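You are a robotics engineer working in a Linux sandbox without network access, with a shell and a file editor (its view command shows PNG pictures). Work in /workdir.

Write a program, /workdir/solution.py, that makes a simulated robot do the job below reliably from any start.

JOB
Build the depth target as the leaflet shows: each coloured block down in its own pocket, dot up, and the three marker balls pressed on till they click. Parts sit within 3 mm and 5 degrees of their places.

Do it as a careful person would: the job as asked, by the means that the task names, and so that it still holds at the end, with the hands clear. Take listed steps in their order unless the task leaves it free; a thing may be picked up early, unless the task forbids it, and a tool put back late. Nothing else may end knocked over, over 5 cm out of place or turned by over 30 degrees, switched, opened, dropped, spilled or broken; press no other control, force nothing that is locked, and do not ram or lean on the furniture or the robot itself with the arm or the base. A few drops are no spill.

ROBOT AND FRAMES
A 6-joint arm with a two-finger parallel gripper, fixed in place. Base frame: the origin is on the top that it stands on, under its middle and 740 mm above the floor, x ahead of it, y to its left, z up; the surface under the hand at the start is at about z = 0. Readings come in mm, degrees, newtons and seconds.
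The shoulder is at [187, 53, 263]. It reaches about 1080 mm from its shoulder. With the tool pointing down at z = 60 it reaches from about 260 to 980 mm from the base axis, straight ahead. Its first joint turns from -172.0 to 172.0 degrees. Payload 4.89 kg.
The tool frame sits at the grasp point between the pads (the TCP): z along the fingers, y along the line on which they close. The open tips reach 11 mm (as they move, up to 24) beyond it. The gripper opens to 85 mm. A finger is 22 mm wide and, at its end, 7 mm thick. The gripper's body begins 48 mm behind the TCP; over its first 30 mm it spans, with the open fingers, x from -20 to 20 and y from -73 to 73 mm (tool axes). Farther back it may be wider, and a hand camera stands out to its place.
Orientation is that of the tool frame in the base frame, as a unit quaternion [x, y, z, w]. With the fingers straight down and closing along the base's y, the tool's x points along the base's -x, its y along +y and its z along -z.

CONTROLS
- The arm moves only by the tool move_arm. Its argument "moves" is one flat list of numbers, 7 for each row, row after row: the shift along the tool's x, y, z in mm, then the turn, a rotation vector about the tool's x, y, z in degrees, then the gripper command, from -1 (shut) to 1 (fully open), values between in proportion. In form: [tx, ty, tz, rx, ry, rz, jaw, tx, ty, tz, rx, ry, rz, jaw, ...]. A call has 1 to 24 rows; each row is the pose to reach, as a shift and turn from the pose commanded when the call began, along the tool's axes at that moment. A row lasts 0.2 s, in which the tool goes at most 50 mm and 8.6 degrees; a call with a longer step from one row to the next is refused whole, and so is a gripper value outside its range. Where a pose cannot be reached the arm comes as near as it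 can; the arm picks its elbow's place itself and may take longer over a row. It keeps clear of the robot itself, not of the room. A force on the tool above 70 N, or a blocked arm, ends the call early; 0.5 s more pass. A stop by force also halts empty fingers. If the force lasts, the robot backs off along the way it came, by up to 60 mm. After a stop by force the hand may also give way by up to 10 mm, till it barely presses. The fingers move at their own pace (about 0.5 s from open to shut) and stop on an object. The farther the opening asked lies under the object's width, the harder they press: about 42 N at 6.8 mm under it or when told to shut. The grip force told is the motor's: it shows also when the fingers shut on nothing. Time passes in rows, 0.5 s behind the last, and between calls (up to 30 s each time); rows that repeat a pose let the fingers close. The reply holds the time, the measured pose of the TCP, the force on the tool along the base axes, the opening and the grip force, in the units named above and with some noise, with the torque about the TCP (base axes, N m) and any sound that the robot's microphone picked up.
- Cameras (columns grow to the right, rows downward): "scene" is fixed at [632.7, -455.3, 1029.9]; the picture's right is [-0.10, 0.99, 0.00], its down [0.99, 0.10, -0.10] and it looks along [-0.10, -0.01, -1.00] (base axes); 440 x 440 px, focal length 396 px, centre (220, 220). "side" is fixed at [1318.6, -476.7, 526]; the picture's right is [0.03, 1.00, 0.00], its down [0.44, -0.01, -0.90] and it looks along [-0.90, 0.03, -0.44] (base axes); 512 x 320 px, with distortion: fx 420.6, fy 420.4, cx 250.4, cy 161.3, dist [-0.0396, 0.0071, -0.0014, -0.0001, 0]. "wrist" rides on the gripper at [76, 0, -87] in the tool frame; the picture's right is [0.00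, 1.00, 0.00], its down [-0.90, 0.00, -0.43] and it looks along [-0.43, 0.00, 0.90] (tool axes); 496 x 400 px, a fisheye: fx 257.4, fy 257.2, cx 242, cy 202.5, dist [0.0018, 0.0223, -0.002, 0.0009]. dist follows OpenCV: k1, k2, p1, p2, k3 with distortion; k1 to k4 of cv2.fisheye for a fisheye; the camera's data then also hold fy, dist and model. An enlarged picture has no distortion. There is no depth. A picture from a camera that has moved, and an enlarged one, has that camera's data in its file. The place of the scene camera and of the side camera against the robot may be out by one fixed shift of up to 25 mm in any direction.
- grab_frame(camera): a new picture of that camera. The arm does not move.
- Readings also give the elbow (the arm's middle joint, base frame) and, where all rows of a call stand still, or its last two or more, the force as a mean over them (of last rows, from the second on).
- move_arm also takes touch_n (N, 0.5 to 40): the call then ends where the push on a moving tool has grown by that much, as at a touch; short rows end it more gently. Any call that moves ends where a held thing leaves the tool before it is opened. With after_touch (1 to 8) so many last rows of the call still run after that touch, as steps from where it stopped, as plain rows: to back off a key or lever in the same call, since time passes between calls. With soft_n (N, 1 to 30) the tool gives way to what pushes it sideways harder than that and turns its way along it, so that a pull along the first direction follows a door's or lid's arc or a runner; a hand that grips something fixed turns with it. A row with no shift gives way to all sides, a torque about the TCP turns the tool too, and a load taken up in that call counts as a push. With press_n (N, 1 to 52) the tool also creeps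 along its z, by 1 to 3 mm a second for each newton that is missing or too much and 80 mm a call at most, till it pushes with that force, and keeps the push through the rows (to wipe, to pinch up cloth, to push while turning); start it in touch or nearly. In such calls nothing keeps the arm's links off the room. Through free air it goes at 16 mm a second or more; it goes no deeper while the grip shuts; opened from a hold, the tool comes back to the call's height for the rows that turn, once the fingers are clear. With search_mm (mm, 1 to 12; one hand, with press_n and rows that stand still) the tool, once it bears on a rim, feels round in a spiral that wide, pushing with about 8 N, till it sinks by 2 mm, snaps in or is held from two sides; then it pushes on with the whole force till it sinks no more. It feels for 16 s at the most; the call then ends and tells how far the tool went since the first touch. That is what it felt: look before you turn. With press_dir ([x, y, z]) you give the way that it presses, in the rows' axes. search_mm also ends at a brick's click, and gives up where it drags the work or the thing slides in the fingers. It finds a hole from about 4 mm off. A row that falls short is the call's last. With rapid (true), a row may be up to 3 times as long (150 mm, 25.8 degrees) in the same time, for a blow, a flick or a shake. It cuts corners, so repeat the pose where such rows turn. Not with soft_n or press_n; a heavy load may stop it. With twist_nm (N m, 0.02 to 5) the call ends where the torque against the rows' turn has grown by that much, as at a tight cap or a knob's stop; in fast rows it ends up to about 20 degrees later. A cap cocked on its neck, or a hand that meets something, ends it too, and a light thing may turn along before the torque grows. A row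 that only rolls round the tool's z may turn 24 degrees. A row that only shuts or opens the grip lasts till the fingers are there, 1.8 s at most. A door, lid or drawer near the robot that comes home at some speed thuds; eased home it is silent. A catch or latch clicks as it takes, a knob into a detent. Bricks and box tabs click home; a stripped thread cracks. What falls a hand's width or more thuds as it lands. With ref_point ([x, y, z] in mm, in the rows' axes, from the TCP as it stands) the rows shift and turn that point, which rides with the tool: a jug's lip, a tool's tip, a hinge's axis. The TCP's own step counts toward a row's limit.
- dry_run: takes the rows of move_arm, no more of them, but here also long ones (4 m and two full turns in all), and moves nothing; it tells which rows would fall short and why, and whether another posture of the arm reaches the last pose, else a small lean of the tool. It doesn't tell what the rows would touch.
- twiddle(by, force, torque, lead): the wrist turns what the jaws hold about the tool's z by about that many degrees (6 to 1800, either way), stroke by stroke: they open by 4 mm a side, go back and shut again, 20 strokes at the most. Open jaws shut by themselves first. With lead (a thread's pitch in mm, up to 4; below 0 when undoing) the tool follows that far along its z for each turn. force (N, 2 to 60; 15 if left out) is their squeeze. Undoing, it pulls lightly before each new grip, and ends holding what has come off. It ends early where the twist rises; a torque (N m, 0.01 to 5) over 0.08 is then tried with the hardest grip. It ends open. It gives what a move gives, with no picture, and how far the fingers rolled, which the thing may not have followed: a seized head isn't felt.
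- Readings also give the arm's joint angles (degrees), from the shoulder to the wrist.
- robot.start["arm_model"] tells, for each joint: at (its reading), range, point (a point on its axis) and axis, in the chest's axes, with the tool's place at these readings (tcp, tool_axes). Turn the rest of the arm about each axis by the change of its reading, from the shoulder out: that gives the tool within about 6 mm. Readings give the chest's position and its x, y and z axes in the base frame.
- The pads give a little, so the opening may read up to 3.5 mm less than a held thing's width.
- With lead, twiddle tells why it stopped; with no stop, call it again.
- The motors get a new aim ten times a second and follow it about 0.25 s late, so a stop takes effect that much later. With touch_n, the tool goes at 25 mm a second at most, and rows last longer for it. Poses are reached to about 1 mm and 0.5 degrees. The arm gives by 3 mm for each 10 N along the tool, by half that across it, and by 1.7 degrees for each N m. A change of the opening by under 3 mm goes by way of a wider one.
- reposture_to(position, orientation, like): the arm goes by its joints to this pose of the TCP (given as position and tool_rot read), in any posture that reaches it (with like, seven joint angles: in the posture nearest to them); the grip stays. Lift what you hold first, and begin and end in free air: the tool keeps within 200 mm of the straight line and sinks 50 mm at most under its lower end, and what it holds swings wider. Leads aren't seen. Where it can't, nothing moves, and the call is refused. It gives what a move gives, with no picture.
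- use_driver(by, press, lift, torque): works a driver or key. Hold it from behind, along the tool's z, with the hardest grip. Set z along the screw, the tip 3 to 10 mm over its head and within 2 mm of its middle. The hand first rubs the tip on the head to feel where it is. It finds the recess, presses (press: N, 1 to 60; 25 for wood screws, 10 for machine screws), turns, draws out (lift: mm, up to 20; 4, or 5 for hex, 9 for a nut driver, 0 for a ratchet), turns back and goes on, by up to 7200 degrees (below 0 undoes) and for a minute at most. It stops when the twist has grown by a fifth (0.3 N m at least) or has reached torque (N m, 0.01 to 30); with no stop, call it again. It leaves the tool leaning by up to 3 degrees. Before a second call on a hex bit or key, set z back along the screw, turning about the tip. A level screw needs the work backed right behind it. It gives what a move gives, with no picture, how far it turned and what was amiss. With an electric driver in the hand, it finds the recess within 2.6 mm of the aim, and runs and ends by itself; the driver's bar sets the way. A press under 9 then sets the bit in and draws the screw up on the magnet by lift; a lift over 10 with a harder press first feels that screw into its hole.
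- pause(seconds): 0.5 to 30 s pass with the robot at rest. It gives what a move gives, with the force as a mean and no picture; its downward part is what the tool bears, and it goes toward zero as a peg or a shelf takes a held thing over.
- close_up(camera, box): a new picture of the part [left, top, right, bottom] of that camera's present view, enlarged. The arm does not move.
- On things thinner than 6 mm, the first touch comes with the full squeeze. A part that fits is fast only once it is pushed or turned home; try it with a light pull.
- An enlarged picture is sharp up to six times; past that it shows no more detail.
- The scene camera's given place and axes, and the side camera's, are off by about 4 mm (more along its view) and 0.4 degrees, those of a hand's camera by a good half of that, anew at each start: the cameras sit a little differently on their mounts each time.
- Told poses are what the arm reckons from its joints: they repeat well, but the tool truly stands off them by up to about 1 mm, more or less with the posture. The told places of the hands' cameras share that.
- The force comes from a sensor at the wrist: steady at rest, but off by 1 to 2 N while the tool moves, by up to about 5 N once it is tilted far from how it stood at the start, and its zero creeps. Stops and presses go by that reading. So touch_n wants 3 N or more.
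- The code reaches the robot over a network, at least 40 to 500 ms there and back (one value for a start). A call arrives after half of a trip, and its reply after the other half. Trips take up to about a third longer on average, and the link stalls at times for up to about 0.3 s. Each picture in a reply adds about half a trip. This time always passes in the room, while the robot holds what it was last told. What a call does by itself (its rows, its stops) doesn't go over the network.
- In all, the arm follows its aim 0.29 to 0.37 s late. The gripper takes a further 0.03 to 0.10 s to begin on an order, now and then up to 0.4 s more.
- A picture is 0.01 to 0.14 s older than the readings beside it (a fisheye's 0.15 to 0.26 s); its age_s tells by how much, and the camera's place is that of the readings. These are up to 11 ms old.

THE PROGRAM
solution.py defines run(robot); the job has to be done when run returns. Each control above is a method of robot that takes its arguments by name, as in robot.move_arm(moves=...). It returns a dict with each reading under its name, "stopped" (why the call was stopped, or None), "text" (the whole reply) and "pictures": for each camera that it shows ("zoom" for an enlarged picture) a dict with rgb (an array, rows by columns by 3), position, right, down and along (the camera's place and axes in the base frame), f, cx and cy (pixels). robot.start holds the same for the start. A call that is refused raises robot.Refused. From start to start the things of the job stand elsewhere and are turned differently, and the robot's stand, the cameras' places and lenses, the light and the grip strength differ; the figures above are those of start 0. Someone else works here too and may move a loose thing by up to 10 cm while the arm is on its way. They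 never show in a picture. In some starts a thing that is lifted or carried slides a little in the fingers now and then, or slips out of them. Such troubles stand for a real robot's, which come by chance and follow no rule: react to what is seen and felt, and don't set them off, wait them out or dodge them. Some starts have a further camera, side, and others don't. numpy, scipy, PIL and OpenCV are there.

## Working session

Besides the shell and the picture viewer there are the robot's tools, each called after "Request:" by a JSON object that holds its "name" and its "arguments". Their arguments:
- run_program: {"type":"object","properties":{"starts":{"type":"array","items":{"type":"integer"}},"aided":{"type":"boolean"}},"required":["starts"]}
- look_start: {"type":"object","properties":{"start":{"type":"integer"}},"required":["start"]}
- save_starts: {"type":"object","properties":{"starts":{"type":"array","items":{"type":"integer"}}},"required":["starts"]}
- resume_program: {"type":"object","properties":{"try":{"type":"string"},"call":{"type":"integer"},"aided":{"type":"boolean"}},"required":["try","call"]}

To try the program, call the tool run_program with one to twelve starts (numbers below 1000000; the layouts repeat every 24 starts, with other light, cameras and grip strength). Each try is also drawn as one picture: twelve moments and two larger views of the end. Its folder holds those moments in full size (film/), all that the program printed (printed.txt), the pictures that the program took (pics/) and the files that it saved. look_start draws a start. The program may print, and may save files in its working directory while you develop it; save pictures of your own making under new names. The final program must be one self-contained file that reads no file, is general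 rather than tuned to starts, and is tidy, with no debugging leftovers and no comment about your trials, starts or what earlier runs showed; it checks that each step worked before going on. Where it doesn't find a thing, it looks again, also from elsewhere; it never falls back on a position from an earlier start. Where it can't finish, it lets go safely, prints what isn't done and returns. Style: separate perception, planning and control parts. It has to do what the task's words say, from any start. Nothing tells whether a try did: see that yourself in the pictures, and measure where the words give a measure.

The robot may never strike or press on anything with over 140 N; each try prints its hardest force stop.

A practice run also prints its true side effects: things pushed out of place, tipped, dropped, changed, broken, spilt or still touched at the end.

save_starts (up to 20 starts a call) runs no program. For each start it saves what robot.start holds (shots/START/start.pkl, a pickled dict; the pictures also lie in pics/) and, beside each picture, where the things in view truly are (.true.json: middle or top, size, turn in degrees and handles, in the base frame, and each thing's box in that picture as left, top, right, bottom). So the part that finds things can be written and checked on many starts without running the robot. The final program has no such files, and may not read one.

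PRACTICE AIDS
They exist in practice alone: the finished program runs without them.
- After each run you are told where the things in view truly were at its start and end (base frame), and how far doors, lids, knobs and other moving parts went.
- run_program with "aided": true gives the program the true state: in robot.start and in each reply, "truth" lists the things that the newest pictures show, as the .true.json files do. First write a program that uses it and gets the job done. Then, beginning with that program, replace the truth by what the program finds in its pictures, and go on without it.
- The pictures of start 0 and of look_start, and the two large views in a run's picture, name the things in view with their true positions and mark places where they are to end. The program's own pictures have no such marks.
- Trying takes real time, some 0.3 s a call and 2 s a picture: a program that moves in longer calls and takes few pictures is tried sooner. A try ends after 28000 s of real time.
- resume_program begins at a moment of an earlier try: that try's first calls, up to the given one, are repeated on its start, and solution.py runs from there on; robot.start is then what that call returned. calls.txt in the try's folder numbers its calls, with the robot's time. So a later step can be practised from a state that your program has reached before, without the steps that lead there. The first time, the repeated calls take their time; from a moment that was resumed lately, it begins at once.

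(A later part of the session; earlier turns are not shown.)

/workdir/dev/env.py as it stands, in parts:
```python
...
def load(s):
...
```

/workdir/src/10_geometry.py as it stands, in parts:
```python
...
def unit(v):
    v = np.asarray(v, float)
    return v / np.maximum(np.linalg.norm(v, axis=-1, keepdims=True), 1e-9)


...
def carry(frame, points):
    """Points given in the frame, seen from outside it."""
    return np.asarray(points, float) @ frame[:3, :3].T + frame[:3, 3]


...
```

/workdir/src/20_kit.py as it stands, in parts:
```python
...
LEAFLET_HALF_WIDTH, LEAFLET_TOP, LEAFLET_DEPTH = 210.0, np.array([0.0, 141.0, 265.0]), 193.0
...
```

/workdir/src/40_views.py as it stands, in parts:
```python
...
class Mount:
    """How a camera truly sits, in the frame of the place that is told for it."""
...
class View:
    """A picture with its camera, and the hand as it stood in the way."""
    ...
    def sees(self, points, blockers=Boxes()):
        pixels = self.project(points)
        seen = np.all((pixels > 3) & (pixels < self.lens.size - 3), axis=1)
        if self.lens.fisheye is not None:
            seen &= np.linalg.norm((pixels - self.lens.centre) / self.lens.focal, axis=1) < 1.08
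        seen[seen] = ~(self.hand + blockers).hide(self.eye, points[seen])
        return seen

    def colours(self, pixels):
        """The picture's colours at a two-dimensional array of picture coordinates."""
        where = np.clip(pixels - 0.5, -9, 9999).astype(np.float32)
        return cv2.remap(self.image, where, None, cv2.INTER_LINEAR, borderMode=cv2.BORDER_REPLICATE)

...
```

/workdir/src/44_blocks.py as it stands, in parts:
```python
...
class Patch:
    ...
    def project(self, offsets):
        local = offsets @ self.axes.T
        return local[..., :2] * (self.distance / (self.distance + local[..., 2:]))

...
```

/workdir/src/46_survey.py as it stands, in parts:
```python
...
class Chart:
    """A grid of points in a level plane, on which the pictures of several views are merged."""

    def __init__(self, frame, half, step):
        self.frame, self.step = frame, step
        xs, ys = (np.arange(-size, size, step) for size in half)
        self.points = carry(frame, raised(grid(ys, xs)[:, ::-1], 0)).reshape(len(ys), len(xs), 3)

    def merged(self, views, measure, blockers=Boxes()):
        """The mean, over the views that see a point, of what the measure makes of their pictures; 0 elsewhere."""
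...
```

```bash
cd /workdir && sed -n 445,520p runs/011_start4/log.txt | cut -c1-230; cat dev/t_why.py
```

```text
      recognise grey [ 636.5 -527.3   16.8] (v103 v104) -> Fit(0.87 [636.6 -526.3 18.9 yaw-89.7 lean84.6]) 0.3s
      => True
  _pick ball for the tall post
    plan.grasp  -> (Grasp(w19 slant60.0 hold0.24 at [ 6.   0.  19.4]) 33.00) 0.6s
    . #254 t565 rows22  [637.2, -549.4, 85.3] F [-0.2, -0.5, 0.3] w 33.3 0.1  
    confirm ball for the tall post
      fit_shape grey [636.6 -526.3 18.9 yaw-89.7 lean84.6] (v105) (2 1.50 1 1) (1 1 0.30 1 1) -> Fit(0.90 [636.5 -526.3 19.4 yaw-89.4 lean82.8]) 0.0s
      => True
    . #256 t567 rows2  [636.1, -543.8, 76.3] F [-0.6, 0.0, 0.2] w 33.3 0.0  
    * #257 t570 rows7 {'touch_n': 5} [636.7, -531.5, 46.5] F [-0.4, -0.2, 0.4] w 33.3 0.0  
    * #258 t571 rows4 {'touch_n': 4} [635.5, -528.4, 39.6] F [-0.5, -0.7, 0.0] w 33.3 0.1  
    . #259 t573 rows2  [635.5, -528.4, 39.6] F [-0.36, -0.26, -0.06] w 18.9 40.7  
    . #260 t575 rows4  [636.5, -528.6, 69.8] F [-0.6, -0.2, 0.0] w 18.9 40.8  
    fit_held grey [636.5 -528.6 69.8 yaw-90.5 lean157.2] [5.9 -0.9 19.5 yaw0.3 lean119.9] (v106) -> Fit(0.95 [636.7 -527.2 51.5 yaw-89.5 lean82.2]) 0.1s
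  _carry_to_seat ball for the tall post
  _set_down ball for the tall post
    plan.resting_place Grasp(w19 slant59.4 hold0.24 at [ 5.7 -0.1 17.4]) -> None 0.0s
  _set_down TROUBLE there is no place to set it down
fit TROUBLE there is no place to set it down
recover ball for the tall post
  . #262 t577 rows3  [636.5, -528.6, 69.7] F [-0.51, -0.28, 0.0] w 18.9 40.6  
  . #263 t579 rows4  [636.5, -528.5, 99.7] F [-0.5, -0.1, 0.0] w 18.9 40.6  
  fit_held grey [636.5 -528.5 99.7 yaw-90.5 lean157.2] [5.7 -0.1 17.4 yaw0.3 lean120.6] (v107) -> Fit(0.71 [636.5 -527.1 81.9 yaw-89.8 lean79.4]) 0.1s
  _set_down ball for the tall post
    plan.resting_place Grasp(w19 slant56.6 hold0.24 at [ 5.6  0.1 16.9]) -> None 0.0s
  _set_down TROUBLE there is no place to set it down
recover TROUBLE there is no place to set it down
recover ball for the tall post
  . #265 t581 rows3  [636.5, -528.5, 99.5] F [-0.12, -0.34, -0.05] w 18.9 40.7  
  . #266 t583 rows4  [636.4, -528.4, 130.3] F [-0.5, -0.3, -0.2] w 18.9 40.5  
  fit_held grey [636.4 -528.4 130.3 yaw-90.5 lean157.2] [5.6 0.1 16.9 yaw0.2 lean123.4] (v108) -> Fit(0.94 [636.6 -526.6 111.7 yaw-89.5 lean82.3]) 0.1s
  _set_down ball for the tall post
    plan.resting_place Grasp(w19 slant59.6 hold0.24 at [ 5.6 -0.1 17.8]) -> [636.1 -527.4 19.5 yaw-90.0 lean84.0] 1.3s
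    . #268 t588 rows9  [635.3, -529.6, 67.7] F [-0.3, -0.4, 0.1] w 18.9 40.3  
    fit_held grey [635.3 -529.6 67.7 yaw-89.7 lean155.6] [5.6 -0.1 17.8 yaw0.3 lean120.4] (v109) -> Fit(0.95 [635.1 -527.5 49.9 yaw-91.0 lean83.9]) 0.2s
    . #270 t590 rows2  [636.3, -529.9, 51.9] F [-0.2, -0.5, 0.2] w 18.9 40.8  
    * #271 t593 rows13 {'touch_n': 3} [636.3, -529.4, 38.0] F [-0.1, 0.2, 1.0] w 18.9 40.5 stopped in row 12: the force on the tool changed by as much  
    . #272 t594 rows2  [636.3, -529.4, 38.0] F [-0.24, -0.16, 0.39] w 25.5 0.1  
    . #273 t597 rows5  [636.6, -550.2, 83.1] F [-0.5, -0.3, -0.1] w 25.5 0.0  
    inspect ball for the tall post [ 636.1 -527.2   20.3]
      . #274 t600 rows10  [635.8, -544.7, 158.9] F [-0.23, -0.28, -0.25] w 25.5 0.1  
      recognise grey [ 636.1 -527.2   20.3] (v110) -> Fit(0.91 [637.3 -523.2 15.7 yaw-89.5 lean80.6]) 0.1s
      . #276 t604 rows13  [675.1, -476.9, 141.1] F [0.46, -0.46, -0.85] w 25.5 0.0  
      recognise grey [ 637.3 -523.2   15.7] (v110 v111) -> Fit(0.90 [637.4 -525.5 18.8 yaw-89.1 lean81.6]) 0.3s
      => True
fit ball for the tall post
  _pick ball for the tall post
    plan.grasp  -> (Grasp(w19 slant50.0 hold0.24 at [ 6.   0.  19.4]) 33.00) 0.6s
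    . #278 t609 rows16  [637.9, -556.7, 80.7] F [-0.2, -0.5, -0.1] w 32.7 0.0  
    confirm ball for the tall post
      fit_shape grey [637.4 -525.5 18.8 yaw-89.1 lean81.6] (v112) (2 1.50 1 1) (1 1 0.30 1 1) -> Fit(0.88 [637.5 -525.4 19.2 yaw-89.1 lean82.1]) 0.0s
      => True
    . #280 t612 rows2  [637.6, -551.4, 72.8] F [-0.3, -0.7, 0.1] w 32.7 0.0  
    * #281 t614 rows7 {'touch_n': 5} [637.8, -535.3, 46.1] F [-0.2, -0.7, 0.4] w 32.7 0.1  
    * #282 t616 rows5 {'touch_n': 4} [637.6, -530.8, 38.8] F [-0.3, -0.3, -0.1] w 32.7 0.1  
    . #283 t618 rows2  [637.6, -530.8, 38.7] F [-0.45, -0.46, -0.19] w 18.9 41.4  
    . #284 t619 rows4  [637.5, -530.6, 68.4] F [-0.4, -0.5, -0.5] w 18.9 40.6  
    fit_held grey [637.5 -530.6 68.4 yaw-89.2 lean148.3] [5.7 0.2 19.4 yaw0.4 lean129.6] (v113) -> Fit(0.90 [637.6 -525.7 49.7 yaw-89.2 lean79.2]) 0.1s
  _carry_to_seat ball for the tall post
  _set_down ball for the tall post
    plan.resting_place Grasp(w19 slant47.5 hold0.24 at [ 5.7 -0.  18.5]) -> [636.1 -527.4 28.5 yaw-150.0 lean0.0] 0.1s
    . #286 t626 rows24  [650.9, -518.9, 66.7] F [1.7, -0.7, -2.4] w 18.9 40.9  
    . #287 t627 rows1  [650.7, -518.9, 66.9] F [1.7, -0.9, -2.5] w 18.9 40.5  
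    fit_held grey [650.7 -518.9 66.9 yaw-149.3 lean132.4] [5.7 -0.0 18.5 yaw0.4 lean132.5] (v114) -> Fit(0.75 [636.8 -527.4 59.5 yaw-150.1 lean2.3]) 0.1s
    . #289 t629 rows2  [651.0, -518.1, 50.3] F [1.9, -0.9, -2.1] w 18.9 41.5  
    * #290 t632 rows13 {'touch_n': 3} [650.5, -519.0, 36.9] F [1.8, -0.9, -1.6] w 18.9 40.4 stopped in row 13: the force on the tool changed by as much  
    . #291 t634 rows2  [650.4, -518.9, 36.9] F [1.81, -1.0, -2.33] w 26.1 0.1  
    . #292 t636 rows5  [683.9, -499.8, 69.1] F [1.4, -1.0, -2.8] w 26.1 0.1  
    inspect ball for the tall post [ 636.3 -527.6   30.2]
      . #293 t639 rows10  [732.5, -472.5, 114.2] F [1.4, -0.9, -1.9] w 26.1 0.0  
      recognise grey [ 636.3 -527.6   30.2] (v115) -> Fit(0.91 [635.1 -528.4 26.6 yaw-26.1 lean0.6]) 0.1s
      . #295 t644 rows19  [668.5, -535.4, 161.4] F [0.32, 0.08, -0.21] w 26.1 0.0  
      recognise grey [ 635.1 -528.4   26.6] (v115 v116) -> Fit(0.91 [635.8 -528.0 28.1 yaw-23.7 lean0.9]) 0.3s
      => True
  _pick ball for the tall post
    plan.grasp  -> (Grasp(w19 slant0.0 hold1.00 at [ 0.   0.  10.4]) 33.00) 0.1s
def why(W,p,tool=None):
    P=Planner(W,p,pose(tool_pointing(180),(500,-200,300)) if tool is None else tool); out={}
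    for g in grasps(p.shape):
        tool=g.tool(p.frame)
        if angle(tool[:3,2],-Z)>75: continue
        j=joints_for(tool,JOINT_RESERVE); w='ok'
        if j is None: w='ik' if joints_for(tool) is None else 'reserve'
        elif min(hand_boxes(o).at(tool).gap(W.ground()) for o in (g.width,g.width+7))<GROUND_GAP: w='ground'
        elif hand_boxes(g.width+7).at(tool).gap(P.room.things)<2: w='things'
        elif (CAMERA_BODY.at(tool)+arm_boxes(tool,j)).gap(P.room.things+W.ground())<10: w='bulk'
        elif P.room.crowding(tool,g.width,7)==np.inf: w='approach'
        out.setdefault(w,[]).append(g)
    print({k:(len(v),'lean %.0f-%.0f'%(min(l:=[angle(g.tool(p.frame)[:3,2],-Z) for g in v]),max(l))) for k,v in out.items()}); return out
```

```bash
cd /workdir && sed -n 205,262p runs/011_start14/log.txt | cut -c1-250; sed -n 305,330p runs/011_start14/log.txt | cut -c1-250
```

```text
fit yellow block
  _pick yellow block
    plan.grasp  -> (Grasp(w32 slant50.0 hold0.94 at [ 0.   0.  12.6]) 46.00) 0.7s
    . #107 t268 rows24  [879.0, -101.2, 133.6] F [-1.4, 0.9, 0.3] w 46.1 0.0  
    . #108 t273 rows24  [1009.1, -115.5, 82.4] F [-1.4, 0.8, 0.6] w 46.1 0.0  
    confirm yellow block
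      fit_shape yellow [1029.2 -138.0 27.5 yaw42.4 lean21.4] (v48) (2 1.50 1 1) (1 1 0.30 1 1) -> Fit(0.13 [1029.3 -138.1 27.5 yaw42.0 lean20.8]) 0.0s
      => False
    find yellow block
      . #110 t277 rows12  [976.3, -47.3, 256.5] F [-1.62, 0.92, 0.15] w 46.1 0.1  
      . #112 t281 rows9  [979.4, -83.3, 267.6] F [-0.65, 0.57, 0.52] w 46.1 0.1  
      _try_places yellow block (v49 v50) [1029.2 -138.    25. ]
        candidates yellow (v49 v50) [1029.2 -138.    25. ] -> ([1049.2  -58.    22. ]) 0.0s
        recognise yellow [1049.2  -58.    22. ] (v49 v50) -> Fit(0.98 [1052.7 -55.2 24.5 yaw35.8 lean0.3]) 0.8s
        inspect yellow block [1052.7  -55.2   24.5]
          . #114 t285 rows9  [1019.1, -61.9, 160.1] F [0.79, -0.71, 1.18] w 46.1 0.1  
          recognise yellow [1052.7  -55.2   24.5] (v51) -> Fit(0.95 [1053.1 -55.5 24.6 yaw35.7 lean0.1]) 0.6s
          . #116 t290 rows13  [1027.1, 22.0, 136.8] F [-1.5, 1.1, 0.8] w 46.1 0.1  
          recognise yellow [1053.1  -55.5   24.6] (v51 v52) -> Fit(0.92 [1053.2 -55.1 23.7 yaw35.7 lean0.1]) 0.9s
          => True
        => True
    plan.grasp  -> (Grasp(w32 slant30.0 hold1.00 at [ 0.   0.  15.6]) 46.00) 0.2s
    . #118 t297 rows24  [1026.2, -49.3, 137.5] F [0.4, -0.2, 0.9] w 46.1 0.1  
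    . #119 t301 rows12  [1026.5, -75.2, 80.4] F [0.4, -0.4, 1.4] w 46.1 0.0  
    confirm yellow block
      fit_shape yellow [1053.2 -55.1 23.7 yaw35.7 lean0.1] (v53) (2 1.50 1 1) (1 1 0.30 1 1) -> Fit(0.98 [1053.0 -55.7 23.6 yaw35.5 lean0.3]) 0.0s
      => True
    . #121 t303 rows2  [1030.0, -71.2, 71.7] F [0.6, -1.5, 2.0] w 46.1 0.0  
    * #122 t305 rows7 {'touch_n': 5} [1044.1, -62.9, 43.8] F [0.9, -0.5, 1.7] w 46.1 0.1  
    * #123 t307 rows4 {'touch_n': 4} [1046.9, -60.0, 37.5] F [-0.1, -1.1, 1.2] w 46.1 0.0  
    . #124 t309 rows2  [1046.9, -60.0, 37.8] F [0.42, -1.13, 1.76] w 32.0 42.9  
    . #125 t311 rows4  [1047.2, -60.4, 67.3] F [0.2, -0.9, -0.2] w 32.0 42.5  
    fit_held yellow [1047.2 -60.4 67.3 yaw35.4 lean149.8] [-0.6 0.0 16.0 yaw-0.1 lean149.8] (v54) -> Fit(0.98 [1053.3 -55.6 53.8 yaw35.5 lean1.0]) 0.5s
  _carry_to_seat yellow block
  _set_down yellow block
    plan.resting_place Grasp(w32 slant29.2 hold1.00 at [-0.1 -0.4 15.6]) -> [508.7 -134.1 34.0 yaw120.0 lean0.0] 0.1s
    . #127 t318 rows23  [512.9, -140.7, 84.4] F [0.9, -2.7, 16.5] w 0.0 33.0  
  _set_down TROUBLE it slipped out of the fingers
fit TROUBLE it slipped out of the fingers
recover yellow block
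  . #128 t319 rows3  [512.9, -140.7, 84.4] F [0.77, -2.53, 16.5] w 0.0 33.2  
  * #129 t321 rows5  [515.0, -144.1, 91.3] F [2.8, -1.3, 0.5] w 0.0 33.3 stopped in row 3: the held thing left the tool; the commande 
recover TROUBLE the arm was stopped on its way: stopped in row 3: the held thing left the tool; the commanded pose is now the measured one
recover yellow block
  . #130 t322 rows3  [515.8, -144.9, 91.3] F [3.17, -0.7, 0.8] w 0.0 33.2  
  . #131 t325 rows5  [528.0, -166.0, 135.1] F [2.7, -0.6, 0.8] w 0.0 33.2  
  find yellow block
    . #132 t329 rows16  [532.0, -180.7, 273.2] F [1.38, -0.14, 0.19] w 0.0 33.7  
    . #134 t332 rows7  [507.3, -225.7, 262.4] F [2.06, -0.37, 1.4] w 0.0 33.6  
    _try_places yellow block (v55 v56) [ 508.8 -134.3   25. ]
      candidates yellow (v55 v56) [ 508.8 -134.3   25. ] -> ([ 510.8 -134.3   22. ]) 0.1s
      recognise yellow [ 510.8 -134.3   22. ] (v55 v56) -> Fit(0.97 [508.6 -132.7 33.4 yaw119.6 lean0.5]) 0.8s
      inspect yellow block [ 508.6 -132.7   33.4]
        . #136 t336 rows10  [491.4, -212.8, 146.1] F [2.84, -0.96, 0.98] w 0.0 33.5  
        recognise yellow [ 508.6 -132.7   33.4] (v57) -> Fit(0.97 [509.1 -133.5 34.0 yaw119.5 lean0.0]) 0.6s
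        . #138 t341 rows13  [541.6, -144.6, 169.1] F [0.97, 0.2, 0.36] w 0.0 33.4  
        recognise yellow [ 509.1 -133.5   34. ] (v57 v58) -> Fit(0.96 [508.9 -133.1 33.3 yaw119.6 lean0.1]) 0.9s
        => True
    * #164 t394 rows7 {'touch_n': 5} [628.9, 111.3, 27.4] F [-1.5, 3.1, 0.5] w 46.1 0.1  
    * #165 t396 rows4 {'touch_n': 4} [629.3, 104.7, 23.7] F [-0.7, 3.2, 0.2] w 46.1 0.1  
    . #166 t398 rows2  [629.5, 104.7, 24.0] F [-0.87, 2.88, 0.6] w 32.0 42.9  
    . #167 t400 rows4  [629.2, 104.7, 53.9] F [-1.3, 2.6, -1.3] w 32.0 42.7  
    fit_held blue [629.2 104.7 53.9 yaw-92.9 lean120.4] [-0.2 0.8 15.7 yaw-0.2 lean149.8] (v68) -> Fit(0.95 [628.0 90.9 45.6 yaw-78.0 lean89.2]) 0.5s
  _carry_to_seat blue block
  _set_down blue block
    plan.resting_place Grasp(w32 slant29.7 hold0.94 at [-0.2  0.5 16.1]) -> [507.4 -104.2 40.0 yaw30.0 lean0.0] 0.1s
    . #169 t407 rows24  [558.8, -19.0, 146.2] F [0.6, 2.1, -1.6] w 32.0 42.9  
    * #170 t411 rows18  [515.1, -99.0, 97.3] F [1.6, 1.0, 0.7] w 0.0 26.5 stopped in row 18: the held thing left the tool; the command {'heard': 'thud'}
  _set_down TROUBLE it slipped out of the fingers
fit TROUBLE it slipped out of the fingers
recover blue block
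  . #171 t413 rows3  [515.0, -99.0, 97.0] F [1.79, 1.34, 0.64] w 0.0 26.4  
  . #172 t415 rows5  [536.8, -86.6, 140.7] F [0.8, 1.0, 0.1] w 0.0 26.5  
  find blue block
    . #173 t418 rows12  [506.2, -103.9, 278.5] F [0.41, 0.28, 0.43] w 0.0 25.8  
    . #175 t421 rows7  [481.0, -147.4, 274.0] F [0.81, -0.44, 0.65] w 0.0 26.7  
    _try_places blue block (v69 v70) [ 508.2 -103.4   25. ]
      candidates blue (v69 v70) [ 508.2 -103.4   25. ] -> ([510.2 -99.4  22. ]) 0.1s
      recognise blue [510.2 -99.4  22. ] (v69 v70) -> Fit(0.97 [508.0 -97.5 38.7 yaw33.5 lean0.2]) 0.8s
      inspect blue block [508.  -97.5  38.7]
        . #177 t426 rows8  [486.8, -153.5, 163.7] F [2.31, -0.64, 1.23] w 0.0 26.4  
        recognise blue [508.  -97.5  38.7] (v71) -> Fit(0.97 [508.0 -98.1 39.6 yaw33.2 lean0.2]) 0.7s
        . #179 t430 rows13  [522.3, -89.1, 178.3] F [0.9, 0.1, -0.17] w 0.0 26.6  
        recognise blue [508.  -98.1  39.6] (v71 v72) -> Fit(0.96 [508.0 -98.1 39.8 yaw33.2 lean0.2]) 1.0s
```

```bash
cd /workdir && for d in runs/01[01]*; do grep -m1 "find_plate" $d/log.txt | grep -o "Fit([0-9.]*" | tr '\n' ' '; done; echo; grep -c "" runs/011_start0/printed.txt; awk 'length>120{print FILENAME": "FNR}' src/*.py; ls dev; cat dev/t_plan.py | head -40
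```

```text
Fit(0.95 Fit(0.98 Fit(0.97 Fit(0.97 Fit(0.96 Fit(0.96 Fit(0.98 Fit(0.97 Fit(0.96 Fit(0.97 Fit(0.96 
1
src/46_survey.py: 192
src/54_grasps.py: 90
src/54_grasps.py: 156
src/54_grasps.py: 179
basic.py
blk.pkl
build.py
collect.py
ed.py
env.py
fitplate.py
look.py
mkworlds.py
mont.py
platecams.pkl
rect.py
summ.py
t_blk.py
t_cal.py
t_col.py
t_dot.py
t_hand.py
t_held.py
t_kin.py
t_plan.py
t_room.py
t_scene.py
t_slide.py
t_surv.py
t_why.py
t_z.py
tips.py
trace.py
worlds.pkl
exec(open('dev/env.py').read())
A=pickle.load(open('dev/worlds.pkl','rb')); parts=kit_parts(); t0=time.time()
print([len(grasps(p.shape)) for p in parts],'%.1fs'%(time.time()-t0))
for s in map(int,sys.argv[1:]):
    W=World(*A[s][:3],parts=parts); o='%d:'%s
    for p,f in zip(W.parts,A[s][3]): p.frame=f; p.laid=False
    tool=pose(tool_pointing(180),(500,-200,300))
    for p in W.parts:
        o+='\n  %s lean %.0f:'%(p.name[:6],lean(p.frame)); n=0
        for k in range(4):
            t0=time.time(); P=Planner(W,p,tool); c=P.grasp()
            if c is None: o+=' NONE'; break
            g,op=c; tool=g.tool(p.frame); sp=P.room.crowding(tool,g.width,op-g.width); P.tool=tool; dest=P.seat(g)[1]; seat=dest is not None
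            if not seat: dest=P.resting_place(g)
            r=route(shifted(tool,LIFT*Z),shifted(g.tool(dest),LIFT*Z),W,g.width,p.shape.boxes.at(g.held),p)
            o+=' [w%.0f+%.0f slant %.0f toollean %.0f hold %.2f crowd %.1f/%.1f -> %s %.1fs%s]'%(g.width,op-g.width,g.slant,angle(tool[:3,2],-Z),g.hold,sp,(P.room_at_seat if seat else P.room).crowding(g.tool(dest),g.width,7),'seat' if seat else 'lean%.0f'%lean(dest),time.time()-t0,'' if r else ' NOROUTE')
            p.frame=dest; tool=g.tool(dest); n+=1; p.laid=lean(dest)>45
            if seat: break
        if n==1 and sp<0.3 and r and time.time()-t0<2: o=o[:o.rindex('\n')]
    print(o,flush=True)
```

View /workdir/runs/011_start14/film.png

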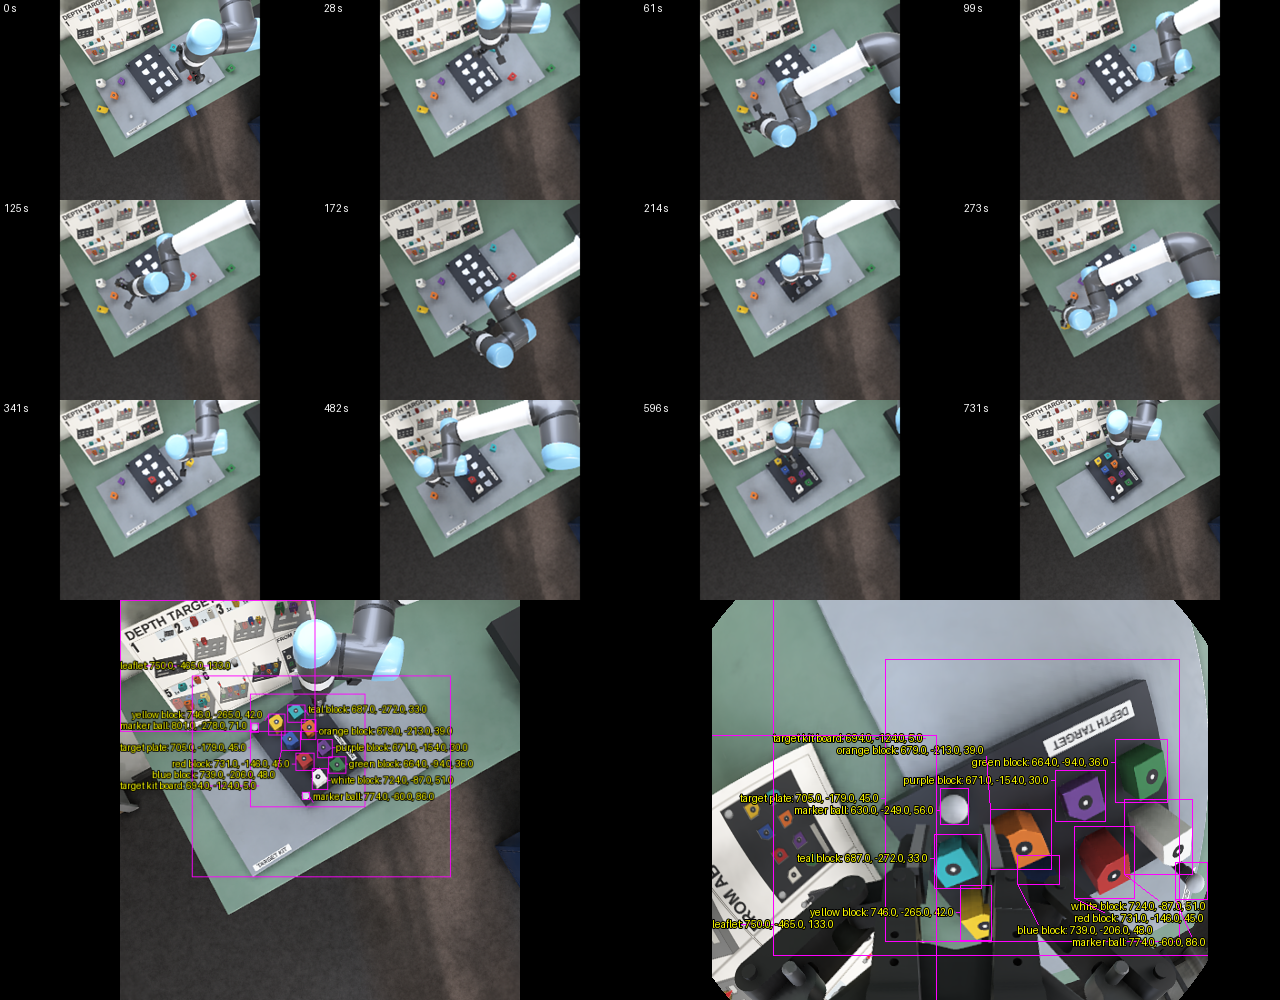

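```bash
cd /workdir && ls shots | tr '\n' ' '; cat dev/mont.py; cat > dev/t_leaf.py <<'EOF'
exec(open('dev/env.py').read())
A=pickle.load(open('dev/worlds.pkl','rb')); ims=[]
for s in range(24):
    st=pickle.load(open('shots/%d/start.pkl'%s,'rb'))
    leaf=A[s][2]; best=None
    up=unit(LEAFLET_TOP); L=np.linalg.norm(LEAFLET_TOP)
    xs=np.arange(40,215,0.8); hs=np.arange(150,0,-0.8)
    pts=carry(leaf,(xs[None,:,None]*X+hs[:,None,None]*up).reshape(-1,3)).reshape(len(hs),len(xs),3)
    for cam,p in st['pictures'].items():
        v=View(p,Mount()); px=v.project(pts)
        ok=v.sees(pts.reshape(-1,3)[::50]).mean(); area=abs(np.cross(px[-1,-1]-px[-1,0],px[0,0]-px[-1,0]))
        if best is None or ok**4*area>best[0]: best=(ok**4*area,v.colours(px))
    im=np.clip(best[1],0,255).astype(np.uint8).copy(); cv2.putText(im,str(s),(2,14),0,0.5,(255,0,0),1); ims.append(im)
rows=[np.hstack(ims[k:k+6]) for k in range(0,24,6)]
cv2.imwrite('m.png',np.vstack(rows)[...,::-1])
EOF
python dev/t_leaf.py
```

```text
0 1 10 11 12 13 14 15 16 17 18 19 2 20 21 22 23 3 4 5 6 7 8 9 import cv2,numpy as np
def mont(ims,cols,size=500,out='/workdir/m.png',rgb=True):
    t=[]
    for i in ims:
        if i.ndim==2: i=cv2.cvtColor(i.astype(np.uint8),cv2.COLOR_GRAY2RGB)
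        s=size/max(i.shape[:2]); j=cv2.resize(i,None,fx=s,fy=s,interpolation=cv2.INTER_CUBIC if s>1 else cv2.INTER_AREA)
        c=np.zeros((size,size,3),np.uint8); c[:j.shape[0],:j.shape[1]]=j[:size,:size]; t.append(c)
    while len(t)%cols: t.append(t[0]*0)
    m=np.vstack([np.hstack(t[k:k+cols]) for k in range(0,len(t),cols)])
    cv2.imwrite(out,m[...,::-1] if rgb else m)/workdir/dev/t_leaf.py:11: DeprecationWarning: Arrays of 2-dimensional vectors are deprecated. Use arrays of 3-dimensional vectors instead. (deprecated in NumPy 2.0)
  ok=v.sees(pts.reshape(-1,3)[::50]).mean(); area=abs(np.cross(px[-1,-1]-px[-1,0],px[0,0]-px[-1,0]))
Traceback (most recent call last):
  File "/workdir/dev/t_leaf.py", line 5, in <module>
    leaf=A[s][2]; best=None
         ~^^^
KeyError: 1
```

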